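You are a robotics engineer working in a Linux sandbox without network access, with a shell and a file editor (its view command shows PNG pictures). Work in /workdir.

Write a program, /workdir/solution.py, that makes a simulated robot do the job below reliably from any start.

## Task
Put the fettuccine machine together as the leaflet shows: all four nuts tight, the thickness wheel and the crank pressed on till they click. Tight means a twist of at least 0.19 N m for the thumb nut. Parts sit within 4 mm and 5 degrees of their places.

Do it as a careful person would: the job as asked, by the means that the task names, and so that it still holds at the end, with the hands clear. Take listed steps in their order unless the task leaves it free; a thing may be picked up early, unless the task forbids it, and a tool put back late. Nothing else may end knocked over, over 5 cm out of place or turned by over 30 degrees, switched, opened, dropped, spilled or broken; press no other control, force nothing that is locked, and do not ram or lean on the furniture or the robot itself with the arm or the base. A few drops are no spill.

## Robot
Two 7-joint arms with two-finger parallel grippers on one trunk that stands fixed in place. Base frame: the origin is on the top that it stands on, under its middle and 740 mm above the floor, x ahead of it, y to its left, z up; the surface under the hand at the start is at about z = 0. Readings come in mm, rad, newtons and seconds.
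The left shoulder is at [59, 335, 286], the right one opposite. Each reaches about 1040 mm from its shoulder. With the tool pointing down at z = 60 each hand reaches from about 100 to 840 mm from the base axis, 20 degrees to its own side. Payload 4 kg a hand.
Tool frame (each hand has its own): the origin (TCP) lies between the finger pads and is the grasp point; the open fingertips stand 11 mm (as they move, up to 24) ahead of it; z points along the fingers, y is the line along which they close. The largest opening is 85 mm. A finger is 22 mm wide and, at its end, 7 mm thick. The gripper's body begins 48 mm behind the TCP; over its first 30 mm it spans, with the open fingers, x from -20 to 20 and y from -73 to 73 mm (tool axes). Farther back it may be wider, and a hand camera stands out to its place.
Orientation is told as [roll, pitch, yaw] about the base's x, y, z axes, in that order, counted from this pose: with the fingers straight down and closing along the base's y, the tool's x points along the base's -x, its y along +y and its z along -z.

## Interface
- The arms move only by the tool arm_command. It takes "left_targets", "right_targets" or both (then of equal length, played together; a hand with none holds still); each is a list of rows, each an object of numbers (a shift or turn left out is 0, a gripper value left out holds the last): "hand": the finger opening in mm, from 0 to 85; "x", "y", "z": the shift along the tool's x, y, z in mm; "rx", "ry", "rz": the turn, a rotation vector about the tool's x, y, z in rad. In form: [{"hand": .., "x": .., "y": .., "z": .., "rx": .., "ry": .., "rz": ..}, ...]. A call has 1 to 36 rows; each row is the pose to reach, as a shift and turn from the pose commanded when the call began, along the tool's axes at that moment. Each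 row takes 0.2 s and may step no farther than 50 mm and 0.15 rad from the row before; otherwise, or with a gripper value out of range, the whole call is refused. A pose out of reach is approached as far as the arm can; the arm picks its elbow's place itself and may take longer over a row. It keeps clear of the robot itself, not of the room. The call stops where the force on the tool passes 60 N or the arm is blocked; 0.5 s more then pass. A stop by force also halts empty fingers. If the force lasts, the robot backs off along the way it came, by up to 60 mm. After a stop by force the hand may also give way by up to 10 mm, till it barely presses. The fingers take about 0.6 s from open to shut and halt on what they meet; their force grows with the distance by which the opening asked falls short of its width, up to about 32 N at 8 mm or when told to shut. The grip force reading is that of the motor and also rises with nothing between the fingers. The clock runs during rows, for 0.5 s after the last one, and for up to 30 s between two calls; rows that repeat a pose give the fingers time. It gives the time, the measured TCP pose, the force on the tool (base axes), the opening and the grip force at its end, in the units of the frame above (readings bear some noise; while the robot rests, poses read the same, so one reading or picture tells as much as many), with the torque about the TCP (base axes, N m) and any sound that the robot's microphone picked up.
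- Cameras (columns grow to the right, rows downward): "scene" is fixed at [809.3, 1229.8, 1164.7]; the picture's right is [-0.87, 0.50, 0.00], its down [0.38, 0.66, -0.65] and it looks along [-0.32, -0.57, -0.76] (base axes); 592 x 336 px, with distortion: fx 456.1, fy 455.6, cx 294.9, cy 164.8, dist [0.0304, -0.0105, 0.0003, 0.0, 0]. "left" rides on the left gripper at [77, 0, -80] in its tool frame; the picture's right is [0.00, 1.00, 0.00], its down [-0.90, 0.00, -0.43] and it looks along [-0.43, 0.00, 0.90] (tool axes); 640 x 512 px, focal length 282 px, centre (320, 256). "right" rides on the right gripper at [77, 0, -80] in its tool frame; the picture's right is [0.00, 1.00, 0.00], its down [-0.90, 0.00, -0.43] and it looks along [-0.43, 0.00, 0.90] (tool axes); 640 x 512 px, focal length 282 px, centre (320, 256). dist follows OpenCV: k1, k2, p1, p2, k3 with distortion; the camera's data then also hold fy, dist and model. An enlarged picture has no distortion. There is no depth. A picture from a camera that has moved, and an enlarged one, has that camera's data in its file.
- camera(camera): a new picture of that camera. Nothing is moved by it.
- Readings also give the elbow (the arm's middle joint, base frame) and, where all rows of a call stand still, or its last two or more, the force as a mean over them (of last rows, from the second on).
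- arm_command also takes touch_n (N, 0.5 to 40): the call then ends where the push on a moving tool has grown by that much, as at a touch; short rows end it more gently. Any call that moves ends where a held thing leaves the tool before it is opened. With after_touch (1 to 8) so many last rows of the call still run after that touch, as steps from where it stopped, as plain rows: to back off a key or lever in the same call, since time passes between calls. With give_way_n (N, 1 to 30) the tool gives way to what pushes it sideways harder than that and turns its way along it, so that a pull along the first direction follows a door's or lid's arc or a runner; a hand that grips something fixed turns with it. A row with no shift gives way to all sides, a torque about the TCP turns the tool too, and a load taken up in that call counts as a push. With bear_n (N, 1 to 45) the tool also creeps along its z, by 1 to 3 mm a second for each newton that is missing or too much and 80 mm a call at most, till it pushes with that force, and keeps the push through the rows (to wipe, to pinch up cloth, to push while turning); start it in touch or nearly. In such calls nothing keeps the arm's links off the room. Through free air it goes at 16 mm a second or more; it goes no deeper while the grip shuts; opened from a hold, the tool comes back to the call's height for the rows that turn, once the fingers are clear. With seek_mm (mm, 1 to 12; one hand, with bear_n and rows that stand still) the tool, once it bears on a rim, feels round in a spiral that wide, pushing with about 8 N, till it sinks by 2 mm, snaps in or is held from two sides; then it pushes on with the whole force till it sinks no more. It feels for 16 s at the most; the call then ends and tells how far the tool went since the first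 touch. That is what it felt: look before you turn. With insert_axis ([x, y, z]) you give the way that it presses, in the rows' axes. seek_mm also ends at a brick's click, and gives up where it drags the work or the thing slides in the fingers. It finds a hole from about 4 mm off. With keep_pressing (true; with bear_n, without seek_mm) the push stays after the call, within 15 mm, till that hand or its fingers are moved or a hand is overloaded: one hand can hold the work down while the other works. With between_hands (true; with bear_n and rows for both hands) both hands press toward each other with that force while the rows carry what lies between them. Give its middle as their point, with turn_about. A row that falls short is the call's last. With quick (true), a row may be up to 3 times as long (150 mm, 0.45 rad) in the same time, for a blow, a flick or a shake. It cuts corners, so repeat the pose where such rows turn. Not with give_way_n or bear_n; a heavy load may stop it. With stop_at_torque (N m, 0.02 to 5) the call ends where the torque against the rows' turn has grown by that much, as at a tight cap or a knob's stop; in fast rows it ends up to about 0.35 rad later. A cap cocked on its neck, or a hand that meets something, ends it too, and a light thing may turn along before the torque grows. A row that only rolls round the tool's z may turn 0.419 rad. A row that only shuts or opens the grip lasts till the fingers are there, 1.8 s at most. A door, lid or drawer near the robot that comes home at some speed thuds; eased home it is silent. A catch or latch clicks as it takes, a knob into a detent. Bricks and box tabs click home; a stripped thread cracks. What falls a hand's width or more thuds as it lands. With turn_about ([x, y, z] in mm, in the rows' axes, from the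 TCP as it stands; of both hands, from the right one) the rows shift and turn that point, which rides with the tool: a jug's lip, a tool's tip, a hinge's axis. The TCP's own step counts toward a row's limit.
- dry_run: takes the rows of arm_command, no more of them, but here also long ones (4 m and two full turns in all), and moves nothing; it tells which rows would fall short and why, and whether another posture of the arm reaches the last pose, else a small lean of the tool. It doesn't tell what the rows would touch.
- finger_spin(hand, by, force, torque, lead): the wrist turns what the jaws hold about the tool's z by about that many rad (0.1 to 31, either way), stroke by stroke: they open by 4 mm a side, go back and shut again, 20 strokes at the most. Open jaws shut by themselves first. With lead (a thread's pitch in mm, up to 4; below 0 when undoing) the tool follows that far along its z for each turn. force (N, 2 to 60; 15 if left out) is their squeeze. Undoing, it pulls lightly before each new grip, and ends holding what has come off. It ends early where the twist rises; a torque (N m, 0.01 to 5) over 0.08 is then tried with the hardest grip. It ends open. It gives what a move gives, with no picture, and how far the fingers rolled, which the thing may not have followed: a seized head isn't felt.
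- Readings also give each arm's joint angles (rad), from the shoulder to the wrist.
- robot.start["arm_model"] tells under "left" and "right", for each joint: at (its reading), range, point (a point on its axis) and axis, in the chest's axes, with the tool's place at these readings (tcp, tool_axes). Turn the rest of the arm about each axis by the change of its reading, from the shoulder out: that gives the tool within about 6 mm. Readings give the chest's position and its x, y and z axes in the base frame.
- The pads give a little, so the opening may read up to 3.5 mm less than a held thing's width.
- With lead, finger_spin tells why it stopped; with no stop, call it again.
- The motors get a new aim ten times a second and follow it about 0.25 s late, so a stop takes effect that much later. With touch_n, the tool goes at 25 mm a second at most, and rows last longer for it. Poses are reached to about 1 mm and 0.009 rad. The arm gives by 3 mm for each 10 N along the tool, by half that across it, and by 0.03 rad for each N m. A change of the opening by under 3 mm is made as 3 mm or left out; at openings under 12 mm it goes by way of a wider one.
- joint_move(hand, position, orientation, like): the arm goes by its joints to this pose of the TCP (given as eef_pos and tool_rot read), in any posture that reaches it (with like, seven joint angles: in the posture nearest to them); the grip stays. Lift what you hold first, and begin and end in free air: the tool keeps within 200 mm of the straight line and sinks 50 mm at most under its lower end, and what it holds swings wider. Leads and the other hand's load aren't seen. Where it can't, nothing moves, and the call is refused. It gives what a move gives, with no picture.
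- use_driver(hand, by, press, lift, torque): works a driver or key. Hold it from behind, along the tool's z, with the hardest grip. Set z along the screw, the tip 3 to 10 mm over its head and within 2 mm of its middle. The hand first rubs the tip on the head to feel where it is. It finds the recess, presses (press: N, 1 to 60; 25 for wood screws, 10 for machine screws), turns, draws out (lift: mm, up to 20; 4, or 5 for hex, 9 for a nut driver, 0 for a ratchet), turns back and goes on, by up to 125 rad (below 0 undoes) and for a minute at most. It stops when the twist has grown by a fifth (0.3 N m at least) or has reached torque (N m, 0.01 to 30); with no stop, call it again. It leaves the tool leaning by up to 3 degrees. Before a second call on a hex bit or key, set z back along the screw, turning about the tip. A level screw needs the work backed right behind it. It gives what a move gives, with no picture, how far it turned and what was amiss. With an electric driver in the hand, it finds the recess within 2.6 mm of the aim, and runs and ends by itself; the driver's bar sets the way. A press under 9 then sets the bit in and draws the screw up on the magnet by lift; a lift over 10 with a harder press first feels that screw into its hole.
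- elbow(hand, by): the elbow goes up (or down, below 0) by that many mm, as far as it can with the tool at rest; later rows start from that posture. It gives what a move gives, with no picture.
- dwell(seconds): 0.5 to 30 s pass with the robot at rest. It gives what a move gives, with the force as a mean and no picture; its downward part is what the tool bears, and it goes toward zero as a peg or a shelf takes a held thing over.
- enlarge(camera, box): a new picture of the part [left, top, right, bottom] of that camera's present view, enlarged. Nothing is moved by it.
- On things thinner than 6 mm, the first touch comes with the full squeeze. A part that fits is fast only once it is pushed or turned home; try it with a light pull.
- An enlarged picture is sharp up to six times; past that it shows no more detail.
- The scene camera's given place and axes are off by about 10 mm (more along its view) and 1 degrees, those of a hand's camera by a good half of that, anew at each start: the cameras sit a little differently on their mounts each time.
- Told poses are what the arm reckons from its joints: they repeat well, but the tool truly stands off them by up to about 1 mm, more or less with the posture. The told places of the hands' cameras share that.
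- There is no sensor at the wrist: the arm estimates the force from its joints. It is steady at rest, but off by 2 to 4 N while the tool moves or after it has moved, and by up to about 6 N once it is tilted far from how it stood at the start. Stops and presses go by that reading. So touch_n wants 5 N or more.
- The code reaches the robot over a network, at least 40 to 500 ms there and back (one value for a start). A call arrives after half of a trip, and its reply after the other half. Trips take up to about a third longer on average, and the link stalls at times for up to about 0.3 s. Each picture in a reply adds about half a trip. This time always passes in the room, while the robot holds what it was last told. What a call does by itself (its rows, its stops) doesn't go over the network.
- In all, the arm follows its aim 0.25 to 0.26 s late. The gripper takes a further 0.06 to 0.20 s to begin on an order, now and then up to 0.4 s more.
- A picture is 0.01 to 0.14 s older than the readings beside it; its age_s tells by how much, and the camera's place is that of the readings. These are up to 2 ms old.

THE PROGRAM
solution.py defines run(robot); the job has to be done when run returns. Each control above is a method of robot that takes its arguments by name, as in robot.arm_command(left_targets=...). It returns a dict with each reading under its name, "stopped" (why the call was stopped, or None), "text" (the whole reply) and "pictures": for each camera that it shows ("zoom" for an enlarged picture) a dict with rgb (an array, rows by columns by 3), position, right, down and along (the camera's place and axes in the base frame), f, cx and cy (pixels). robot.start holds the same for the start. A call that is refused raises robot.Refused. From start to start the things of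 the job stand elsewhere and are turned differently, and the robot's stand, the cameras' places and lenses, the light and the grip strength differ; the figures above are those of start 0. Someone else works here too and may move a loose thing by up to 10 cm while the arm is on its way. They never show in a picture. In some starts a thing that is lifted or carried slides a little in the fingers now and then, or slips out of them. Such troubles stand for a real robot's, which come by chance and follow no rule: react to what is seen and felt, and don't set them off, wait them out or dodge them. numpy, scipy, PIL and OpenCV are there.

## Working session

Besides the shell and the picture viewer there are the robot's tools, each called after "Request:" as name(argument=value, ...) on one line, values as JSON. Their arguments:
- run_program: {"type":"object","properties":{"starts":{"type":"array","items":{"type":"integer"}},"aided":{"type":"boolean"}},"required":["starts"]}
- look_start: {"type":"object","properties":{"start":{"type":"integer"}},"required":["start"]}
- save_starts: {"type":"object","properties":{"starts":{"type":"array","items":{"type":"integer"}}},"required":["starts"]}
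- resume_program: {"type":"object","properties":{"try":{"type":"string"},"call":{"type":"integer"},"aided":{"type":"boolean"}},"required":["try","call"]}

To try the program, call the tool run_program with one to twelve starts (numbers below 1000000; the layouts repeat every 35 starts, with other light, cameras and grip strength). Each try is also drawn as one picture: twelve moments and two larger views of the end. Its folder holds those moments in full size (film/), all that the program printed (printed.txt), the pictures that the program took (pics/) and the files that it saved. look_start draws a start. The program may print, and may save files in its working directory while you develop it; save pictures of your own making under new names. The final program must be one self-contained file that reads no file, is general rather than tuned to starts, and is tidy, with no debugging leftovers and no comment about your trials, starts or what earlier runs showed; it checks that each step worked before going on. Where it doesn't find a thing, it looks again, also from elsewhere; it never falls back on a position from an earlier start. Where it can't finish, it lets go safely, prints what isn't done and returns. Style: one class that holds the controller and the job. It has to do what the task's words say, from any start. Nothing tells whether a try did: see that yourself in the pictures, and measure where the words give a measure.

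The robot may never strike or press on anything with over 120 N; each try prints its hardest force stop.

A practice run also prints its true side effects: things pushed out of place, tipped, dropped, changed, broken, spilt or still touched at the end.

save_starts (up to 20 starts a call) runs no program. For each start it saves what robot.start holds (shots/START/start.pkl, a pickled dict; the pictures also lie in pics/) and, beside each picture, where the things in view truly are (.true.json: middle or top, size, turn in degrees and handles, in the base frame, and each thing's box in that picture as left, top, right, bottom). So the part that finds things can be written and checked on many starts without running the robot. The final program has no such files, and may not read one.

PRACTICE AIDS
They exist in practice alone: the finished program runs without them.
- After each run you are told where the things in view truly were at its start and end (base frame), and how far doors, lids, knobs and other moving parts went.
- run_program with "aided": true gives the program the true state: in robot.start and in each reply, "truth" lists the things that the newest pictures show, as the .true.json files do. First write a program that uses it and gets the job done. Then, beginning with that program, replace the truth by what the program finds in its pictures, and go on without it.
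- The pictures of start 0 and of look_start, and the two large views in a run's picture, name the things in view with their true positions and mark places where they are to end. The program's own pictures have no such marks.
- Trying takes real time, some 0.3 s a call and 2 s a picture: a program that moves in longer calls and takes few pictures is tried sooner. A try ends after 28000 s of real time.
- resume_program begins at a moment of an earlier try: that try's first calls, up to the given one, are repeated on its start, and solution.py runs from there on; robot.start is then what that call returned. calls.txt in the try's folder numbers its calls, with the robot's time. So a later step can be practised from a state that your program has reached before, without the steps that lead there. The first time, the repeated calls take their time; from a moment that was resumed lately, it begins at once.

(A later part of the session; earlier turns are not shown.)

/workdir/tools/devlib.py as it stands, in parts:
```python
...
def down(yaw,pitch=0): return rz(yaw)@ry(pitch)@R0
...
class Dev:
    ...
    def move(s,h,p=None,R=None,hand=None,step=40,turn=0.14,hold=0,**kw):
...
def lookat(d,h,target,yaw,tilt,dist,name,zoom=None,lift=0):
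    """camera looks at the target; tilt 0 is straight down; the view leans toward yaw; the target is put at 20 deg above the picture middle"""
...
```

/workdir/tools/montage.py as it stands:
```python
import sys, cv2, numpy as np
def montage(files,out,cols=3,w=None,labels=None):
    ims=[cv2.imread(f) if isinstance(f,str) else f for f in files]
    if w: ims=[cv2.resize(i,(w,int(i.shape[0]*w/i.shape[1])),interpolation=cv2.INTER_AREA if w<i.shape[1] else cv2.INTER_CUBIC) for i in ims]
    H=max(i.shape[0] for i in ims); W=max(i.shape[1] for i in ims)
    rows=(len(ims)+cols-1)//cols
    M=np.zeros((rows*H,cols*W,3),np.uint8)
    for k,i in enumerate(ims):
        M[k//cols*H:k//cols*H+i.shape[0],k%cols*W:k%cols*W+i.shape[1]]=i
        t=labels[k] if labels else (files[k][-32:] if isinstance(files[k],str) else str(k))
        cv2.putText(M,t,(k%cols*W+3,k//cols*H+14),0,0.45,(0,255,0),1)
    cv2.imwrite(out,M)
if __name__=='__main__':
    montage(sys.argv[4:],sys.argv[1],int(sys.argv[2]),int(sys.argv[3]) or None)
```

Request:
run_program(starts=[0], aided=true)

```text
start 0: the program ran to its end; ended at 37 s after 28 calls; force stops 0; side effects: none; picture: runs/007_start0/film.png
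truly, at the start (base frame, mm): pasta machine frame middle [342.0, 351.0, 75.0], turned 159.0 degrees; long grooved roller middle [377.0, 39.0, 24.0], turned 174.0 degrees; short grooved roller middle [471.0, 24.0, 24.0], turned 173.0 degrees; smooth roller middle [424.0, 26.0, 24.0], turned 173.0 degrees; smooth roller middle [330.0, 29.0, 24.0], turned 173.0 degrees; scraper comb middle [290.0, 31.0, 32.0], turned 88.0 degrees; feed chute middle [229.0, 33.0, 51.0], turned 88.0 degrees; flour dish middle [293.0, 703.0, 13.0], turned 99.0 degrees; bearing bar middle [307.0, 545.0, 11.0], turned 90.0 degrees; bearing bar middle [307.0, 600.0, 11.0], turned 90.0 degrees; thumb nut middle [430.0, 545.0, 13.0], turned 90.0 degrees; thumb nut middle [430.0, 600.0, 13.0], turned 90.0 degrees; thumb nut middle [482.0, 545.0, 13.0], turned 90.0 degrees; thumb nut middle [482.0, 600.0, 13.0], turned 90.0 degrees; thickness wheel middle [457.0, 767.0, 14.0], turned 90.0 degrees; hand crank middle [448.0, 690.0, 14.0], turned 180.0 degrees
truly, at the end (base frame, mm): pasta machine frame middle [342.0, 351.0, 75.0], turned 159.0 degrees; long grooved roller middle [377.0, 39.0, 24.0], turned 174.0 degrees; short grooved roller middle [471.0, 24.0, 24.0], turned 173.0 degrees; smooth roller middle [424.0, 26.0, 24.0], turned 173.0 degrees; smooth roller middle [330.0, 29.0, 24.0], turned 173.0 degrees; scraper comb middle [290.0, 31.0, 32.0], turned 88.0 degrees; feed chute middle [229.0, 33.0, 51.0], turned 88.0 degrees; flour dish middle [293.0, 703.0, 13.0], turned 99.0 degrees; bearing bar middle [307.0, 545.0, 11.0], turned 90.0 degrees; bearing bar middle [307.0, 600.0, 11.0], turned 90.0 degrees; thumb nut middle [430.0, 545.0, 13.0], turned 90.0 degrees; thumb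 nut middle [430.0, 600.0, 13.0], turned 90.0 degrees; thumb nut middle [482.0, 545.0, 13.0], turned 90.0 degrees; thumb nut middle [482.0, 600.0, 13.0], turned 90.0 degrees; thickness wheel middle [457.0, 767.0, 14.0], turned 90.0 degrees; hand crank middle [448.0, 690.0, 14.0], turned 180.0 degrees
move left [330. 560. 350.] err [ 0.4 -0.3  0.4] [-0.11 -0.17 -0.07] F [2.2, -0.7, 0.7] w 85.3 q [-0.37, 0.098, 0.382, 1.621, -0.04, 1.428, -0.813] None []
move left [330. 720. 350.] err [-0.6 -0.4  0.9] [ 0.    0.29 -0.09] F [0.4, -0.6, -0.1] w 85.3 q [-0.803, 0.393, 0.26, 1.232, -0.094, 1.531, 1.049] None []
move left [260. 730. 290.] err [ 0.1  0.  -0.2] [ 0.37 -0.21  0.23] F [-0.4, 0.6, 1.4] w 85.3 q [-0.562, 0.784, 0.384, 1.127, 0.403, 1.829, 0.902] None []
move left [330. 600. 350.] err [ 0.2  0.5 -0.2] [-0.29  0.29 -0.09] F [0.3, -0.4, -0.3] w 85.3 q [-0.578, 0.171, 0.26, 1.534, -0.044, 1.449, 0.841] None []
move left [403.6 327.4 376.3] err [-0.2  1.2 -0.3] [ 0.04 -0.05 -0.02] F [-0.1, 0.2, 1.2] w 85.3 q [0.0, 0.25, -0.093, 1.379, 0.094, 1.756, 0.281] None []
move left [402.3 377.8 376.3] err [-0.4 -1.1  0.2] [ 0.21 -0.2   0.07] F [1.4, -0.4, 0.6] w 85.3 q [-0.122, 0.251, 0.093, 1.374, -0.073, 1.763, -0.213] None []
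move left [365.6 412.6 376.3] err [-0. -0.  0.] [-0.12  0.22  0.15] F [1.5, 0.4, 0.0] w 85.3 q [-0.22, 0.129, 0.257, 1.532, -0.201, 1.677, -0.731] None []
move left [315.2 411.3 376.3] err [-0.1  0.3  0.1] [-0.23 -0.1  -0.  ] F [0.1, 0.4, -1.1] w 85.3 q [-0.267, -0.113, 0.297, 1.772, -0.222, 1.518, -1.412] None []
move left [280.4 374.6 376.3] err [ 0.2  0.3 -0.8] [ 0.38 -0.11  0.02] F [0.9, 1.1, 0.4] w 85.3 q [-0.41, -0.367, 0.024, 1.95, -0.169, 1.379, -2.323] None []
move left [406.4 326.3 383. ] err [-0.6 -0.2  1.1] [-0.09  0.07 -0.02] F [-0.1, -1.4, -0.2] w 85.3 q [-0.244, 0.159, -0.339, 1.452, 0.077, 1.632, -2.866] None []
move left [317.3 286.6 383. ] err [ 1.1 -0.3 -0.3] [-0.01  0.19 -0.19] F [-0.7, 0.1, 0.3] w 85.3 q [-0.19, -0.134, -0.386, 1.731, 0.044, 1.52, -1.395] None []
move left [277.6 375.7 383. ] err [-0.3 -0.5 -0.7] [-0.09 -0.24 -0.06] F [1.6, -0.6, -0.8] w 85.3 q [0.023, -0.297, 0.206, 1.857, 0.009, 1.491, 0.545] None []
move left [366.7 415.4 383. ] err [-0.1  1.   0.6] [0.05 0.22 0.02] F [-0.9, 0.1, 0.4] w 85.3 q [0.154, 0.051, 0.536, 1.573, -0.094, 1.595, 2.321] None []
move left [318.4 289.4 376.3] err [-0.2 -0.1  0. ] [ 0.16 -0.6   0.14] F [-0.4, 0.7, -0.6] w 85.3 q [0.223, -0.138, -0.197, 1.791, 0.234, 1.492, 1.496] None []
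```

```bash
cd /workdir; python3 - <<'E'
import sys; sys.path.insert(0,'tools')
from montage import *
import glob
r=sorted(glob.glob('runs/*'))[-1]
ims=[cv2.imread(f'{r}/p{k:02d}.png')[::-1,::-1].copy() for k in range(4)]
montage(ims,'tmp/m1.png',2)
montage([f'{r}/{k}.png' for k in 'f0 f1 f2 f3 f4 f5 g0 g1 g3'.split()],'tmp/m2.png',3)
E
```

```text
(no output)
```

View /workdir/tmp/m1.png

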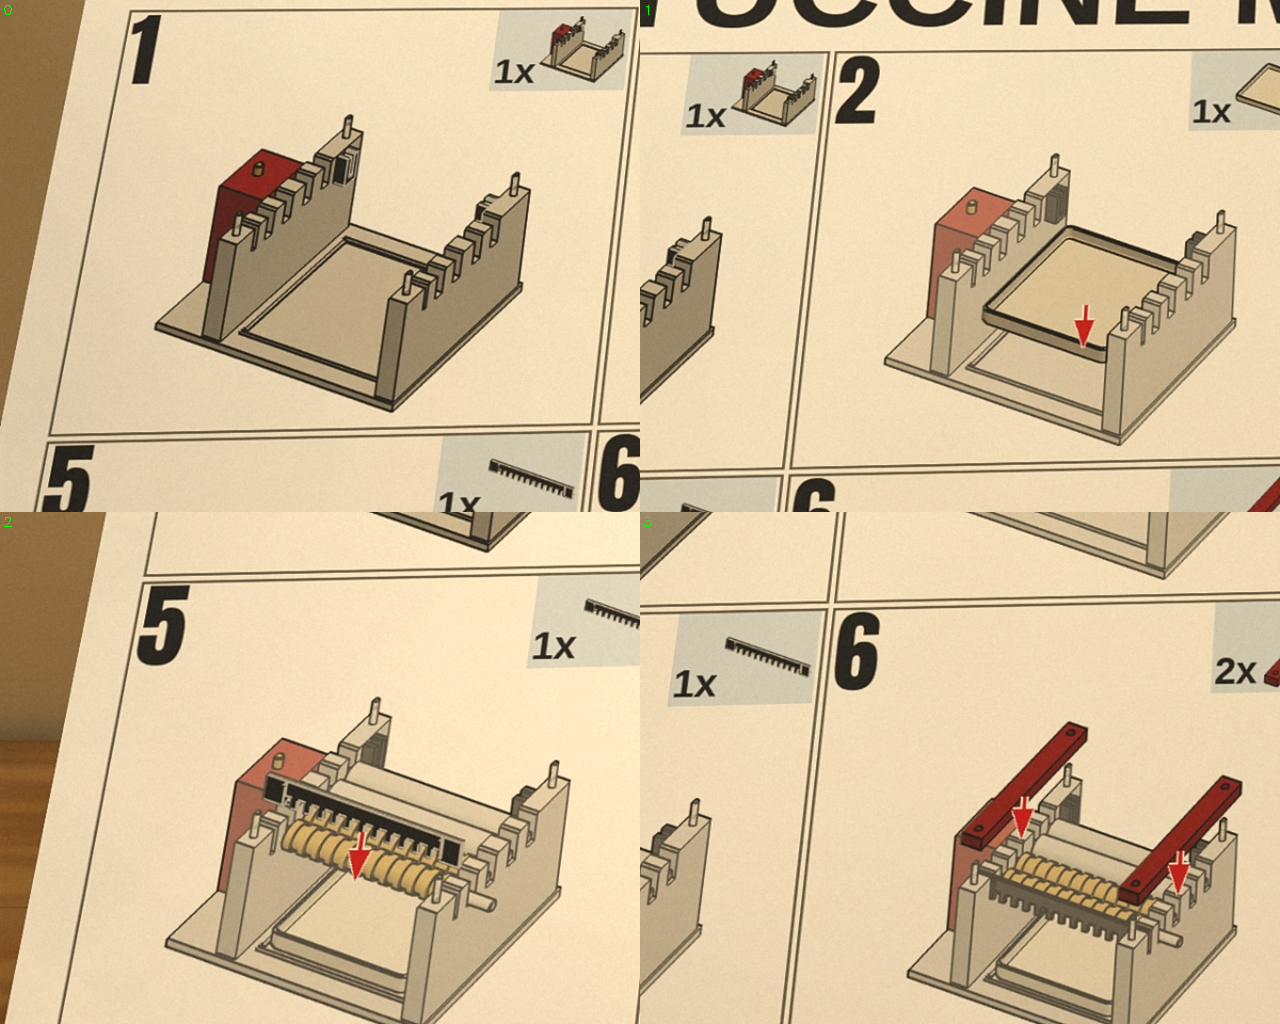

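View /workdir/tmp/m2.png

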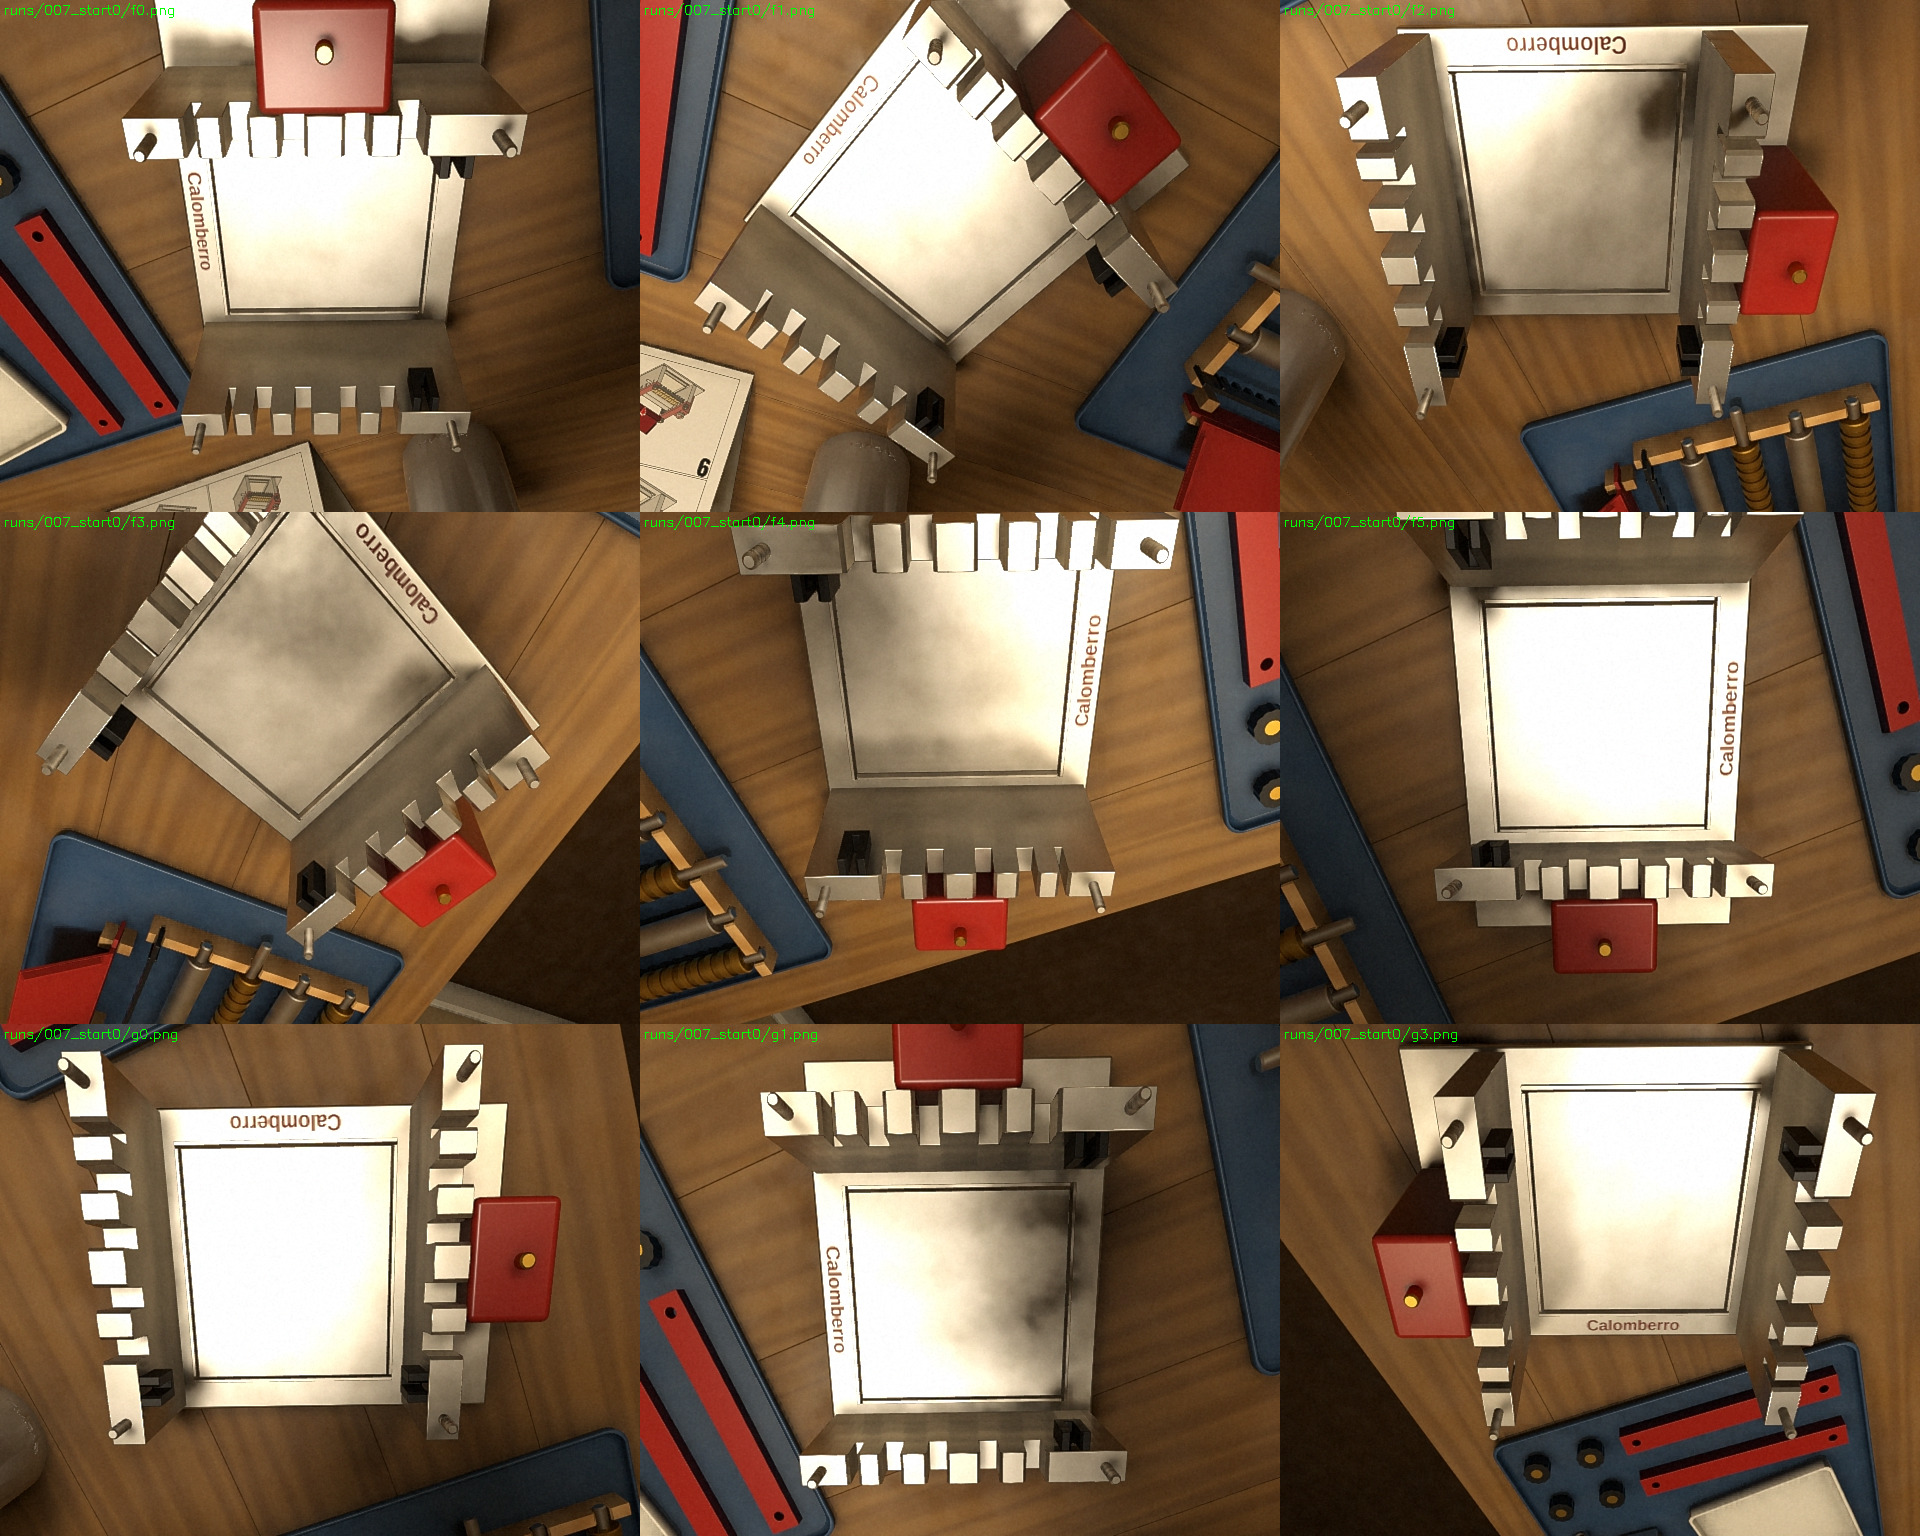

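```bash
cd /workdir; cat > tmp/body.py <<'E'
def run(robot):
    d=Dev(robot)
    d.move('left',[380,600,350],down(-90*D))
    # crank
    lookat(d,'left',[448,690,14],-90*D,0*D,250,'c0',zoom=3.5,lift=20)
    lookat(d,'left',[470,660,14],-180*D,40*D,250,'c1',zoom=4,lift=15)
    lookat(d,'left',[470,660,14],-270*D,45*D,270,'c2',zoom=5,lift=15)
    lookat(d,'left',[457,767,14],-180*D,45*D,200,'w0',zoom=6,lift=15)
    lookat(d,'left',[456,572,14],-180*D,40*D,200,'n0',zoom=3.5,lift=15)
    lookat(d,'left',[293,703,14],-180*D,40*D,280,'d0',zoom=3,lift=15)
    lookat(d,'left',[307,572,14],-180*D,0*D,280,'b0',zoom=2.5,lift=20)
    lookat(d,'left',[293,703,14],-180*D,0*D,280,'d1',zoom=2.5,lift=20)
    lookat(d,'left',[350,572,14],-90*D,45*D,280,'b1',zoom=3,lift=15)
    d.move('left',[380,600,350],down(-90*D))
    d.move('right',[380,0,300],down(-90*D))
    lookat(d,'right',[350,30,24],-90*D,0*D,330,'r0',zoom=2,lift=20)
    lookat(d,'right',[240,30,40],-90*D,0*D,280,'r1',zoom=2.5,lift=20)
    lookat(d,'right',[240,30,40],-180*D,0*D,280,'r2',zoom=2.5,lift=20)
    lookat(d,'right',[270,30,40],-180*D,50*D,300,'r3',zoom=2.5,lift=15)
    lookat(d,'right',[420,30,40],-180*D,50*D,280,'r4',zoom=2.5,lift=15)
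    lookat(d,'right',[260,-30,40],-240*D,50*D,280,'r5',zoom=3,lift=15)
    lookat(d,'right',[260,-50,40],-270*D,60*D,280,'r6',zoom=3.5,lift=15)
    lookat(d,'right',[400,-50,30],-270*D,60*D,280,'r7',zoom=3,lift=15)
    d.move('right',[380,0,300],down(-180*D))
    d.move('right',[380,0,300],down(-90*D))
    lookat(d,'right',[230,30,40],-30*D,20*D,280,'r8',zoom=2.5,lift=15)
E
cat tools/devlib.py tmp/body.py > solution.py
```

```text
(no output)
```

Request:
run_program(starts=[0], aided=true)

```text
start 0: the program ran to its end; ended at 55 s after 41 calls; force stops 0; side effects: none; picture: runs/008_start0/film.png
truly, at the start (base frame, mm): pasta machine frame middle [342.0, 351.0, 75.0], turned 159.0 degrees; long grooved roller middle [377.0, 39.0, 24.0], turned 174.0 degrees; short grooved roller middle [471.0, 24.0, 24.0], turned 173.0 degrees; smooth roller middle [424.0, 26.0, 24.0], turned 173.0 degrees; smooth roller middle [330.0, 29.0, 24.0], turned 173.0 degrees; scraper comb middle [290.0, 31.0, 32.0], turned 88.0 degrees; feed chute middle [229.0, 33.0, 51.0], turned 88.0 degrees; flour dish middle [293.0, 703.0, 13.0], turned 99.0 degrees; bearing bar middle [307.0, 545.0, 11.0], turned 90.0 degrees; bearing bar middle [307.0, 600.0, 11.0], turned 90.0 degrees; thumb nut middle [430.0, 545.0, 13.0], turned 90.0 degrees; thumb nut middle [430.0, 600.0, 13.0], turned 90.0 degrees; thumb nut middle [482.0, 545.0, 13.0], turned 90.0 degrees; thumb nut middle [482.0, 600.0, 13.0], turned 90.0 degrees; thickness wheel middle [457.0, 767.0, 14.0], turned 90.0 degrees; hand crank middle [448.0, 690.0, 14.0], turned 180.0 degrees
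truly, at the end (base frame, mm): pasta machine frame middle [342.0, 351.0, 75.0], turned 159.0 degrees; long grooved roller middle [377.0, 39.0, 24.0], turned 174.0 degrees; short grooved roller middle [471.0, 24.0, 24.0], turned 173.0 degrees; smooth roller middle [424.0, 26.0, 24.0], turned 173.0 degrees; smooth roller middle [330.0, 29.0, 24.0], turned 173.0 degrees; scraper comb middle [290.0, 31.0, 32.0], turned 88.0 degrees; feed chute middle [229.0, 33.0, 51.0], turned 88.0 degrees; flour dish middle [293.0, 703.0, 13.0], turned 99.0 degrees; bearing bar middle [307.0, 545.0, 11.0], turned 90.0 degrees; bearing bar middle [307.0, 600.0, 11.0], turned 90.0 degrees; thumb nut middle [430.0, 545.0, 13.0], turned 90.0 degrees; thumb nut middle [430.0, 600.0, 13.0], turned 90.0 degrees; thumb nut middle [482.0, 545.0, 13.0], turned 90.0 degrees; thumb nut middle [482.0, 600.0, 13.0], turned 90.0 degrees; thickness wheel middle [457.0, 767.0, 14.0], turned 90.0 degrees; hand crank middle [448.0, 690.0, 14.0], turned 180.0 degrees
969, 1.258] None []
move left [350.  661.2 189.7] err [1.1 0.1 0.9] [ 0.04 -0.09  0.23] F [0.0, 0.7, 0.7] w 85.3 q [-0.937, 0.796, 0.23, 1.229, -0.405, 1.696, -0.363] None []
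move left [380. 600. 350.] err [-1.2  0.2  0.1] [-0.   -0.17 -0.01] F [-0.3, -0.7, 0.1] w 85.3 q [-0.489, 0.251, 0.293, 1.436, -0.075, 1.464, -0.791] None []
move right [380.   0. 300.] err [0.1 0.4 0.4] [ 0.17  0.11 -0.13] F [-1.4, 0.3, 0.4] w 85.3 q [1.019, 0.375, 0.332, 1.428, -0.127, 1.358, 0.887] None []
move right [350. -39. 267.] err [-0.2  0.   0.1] [-0.2  -0.29  0.08] F [0.6, -0.2, -0.3] w 85.3 q [0.988, 0.237, 0.316, 1.731, -0.157, 1.126, 0.955] None []
move right [240. -39. 233.] err [-1.  -0.7 -0.2] [-0.08  0.11 -0.  ] F [0.8, -0.7, -1.1] w 85.3 q [1.152, 0.112, 0.208, 2.005, -0.098, 0.955, 0.677] None []
move right [171.  30. 233.] err [ 0.9  1.1 -0. ] [ 0.11 -0.15 -0.02] F [1.0, -0.2, -0.8] w 85.3 q [1.597, 0.23, 0.309, 1.862, 0.028, 1.031, -1.309] None []
move right [389.5  30.  220.1] err [ 0.5 -0.8 -0.8] [0.09 0.29 0.02] F [0.8, -0.4, -1.6] w 85.3 q [0.654, 0.922, 0.154, 0.92, -0.476, 1.911, -0.543] None []
move right [524.2  30.  207.3] err [-74.6  -0.2   6.4] [-0.09  0.06  0.11] F [-0.2, -1.4, -2.8] w 85.3 q [0.473, 1.124, -0.339, 0.536, -0.14, 2.051, -0.738] None []
move right [ 312.1 -120.2  207.3] err [-0.1  0.2  0.4] [ 0.36 -0.05 -0.38] F [-0.4, -1.4, 2.1] w 85.3 q [-0.096, 0.363, -0.255, 2.065, -0.634, 1.093, -0.801] None []
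move right [ 260.  -181.7  186.7] err [13.8 32.4  6.2] [-3.37 -0.61  9.87] F [-2.1, -1.6, 1.2] w 85.3 q [-0.321, 0.291, -0.194, 2.405, -0.906, 0.972, -0.539] stopped in row 4 (right hand): the arm was blocked (upper arm on something outside); the commanded pose is now the measured one []
move right [ 400.  -181.7  176.7] err [-109.4   40.2   14.2] [-3.23 -0.95  8.24] F [-1.2, -1.3, 0.8] w 85.3 q [-0.297, 0.312, -0.202, 2.382, -0.948, 0.944, -0.553] stopped in row 2 (right hand): the arm was blocked (upper arm on something outside); the commanded pose is now the measured one []
move right [380.   0. 300.] err [-0.5  0.4  0.3] [ 0.   -0.11  0.09] F [-0.5, -0.4, -0.2] w 85.3 q [0.538, 0.403, -0.396, 1.407, 0.157, 1.363, -0.937] None []
move right [380.   0. 300.] err [ 0.6 -0.5 -0.9] [-0.   -0.11 -0.18] F [1.0, -0.8, 1.2] w 85.3 q [0.319, 0.475, -0.763, 1.403, 0.328, 1.393, 0.483] None []
move right [224.3  33.3 237. ] err [-0.7 -0.1  1. ] [0.12 0.22 0.38] F [0.7, -1.3, -0.4] w 85.3 q [0.595, 0.478, -0.979, 1.717, 0.564, 1.276, 0.887] None []
```

```bash
cd /workdir; python3 - <<'E'
import sys; sys.path.insert(0,'tools')
from montage import *
import glob
r=sorted(glob.glob('runs/*'))[-1]
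montage([f'{r}/{k}.png' for k in 'c0 c1 c2 w0 n0 d0 b0 d1 b1'.split()],'tmp/m1.png',3)
montage([f'{r}/r{k}.png' for k in range(9)],'tmp/m2.png',3)
E
```

```text
(no output)
```

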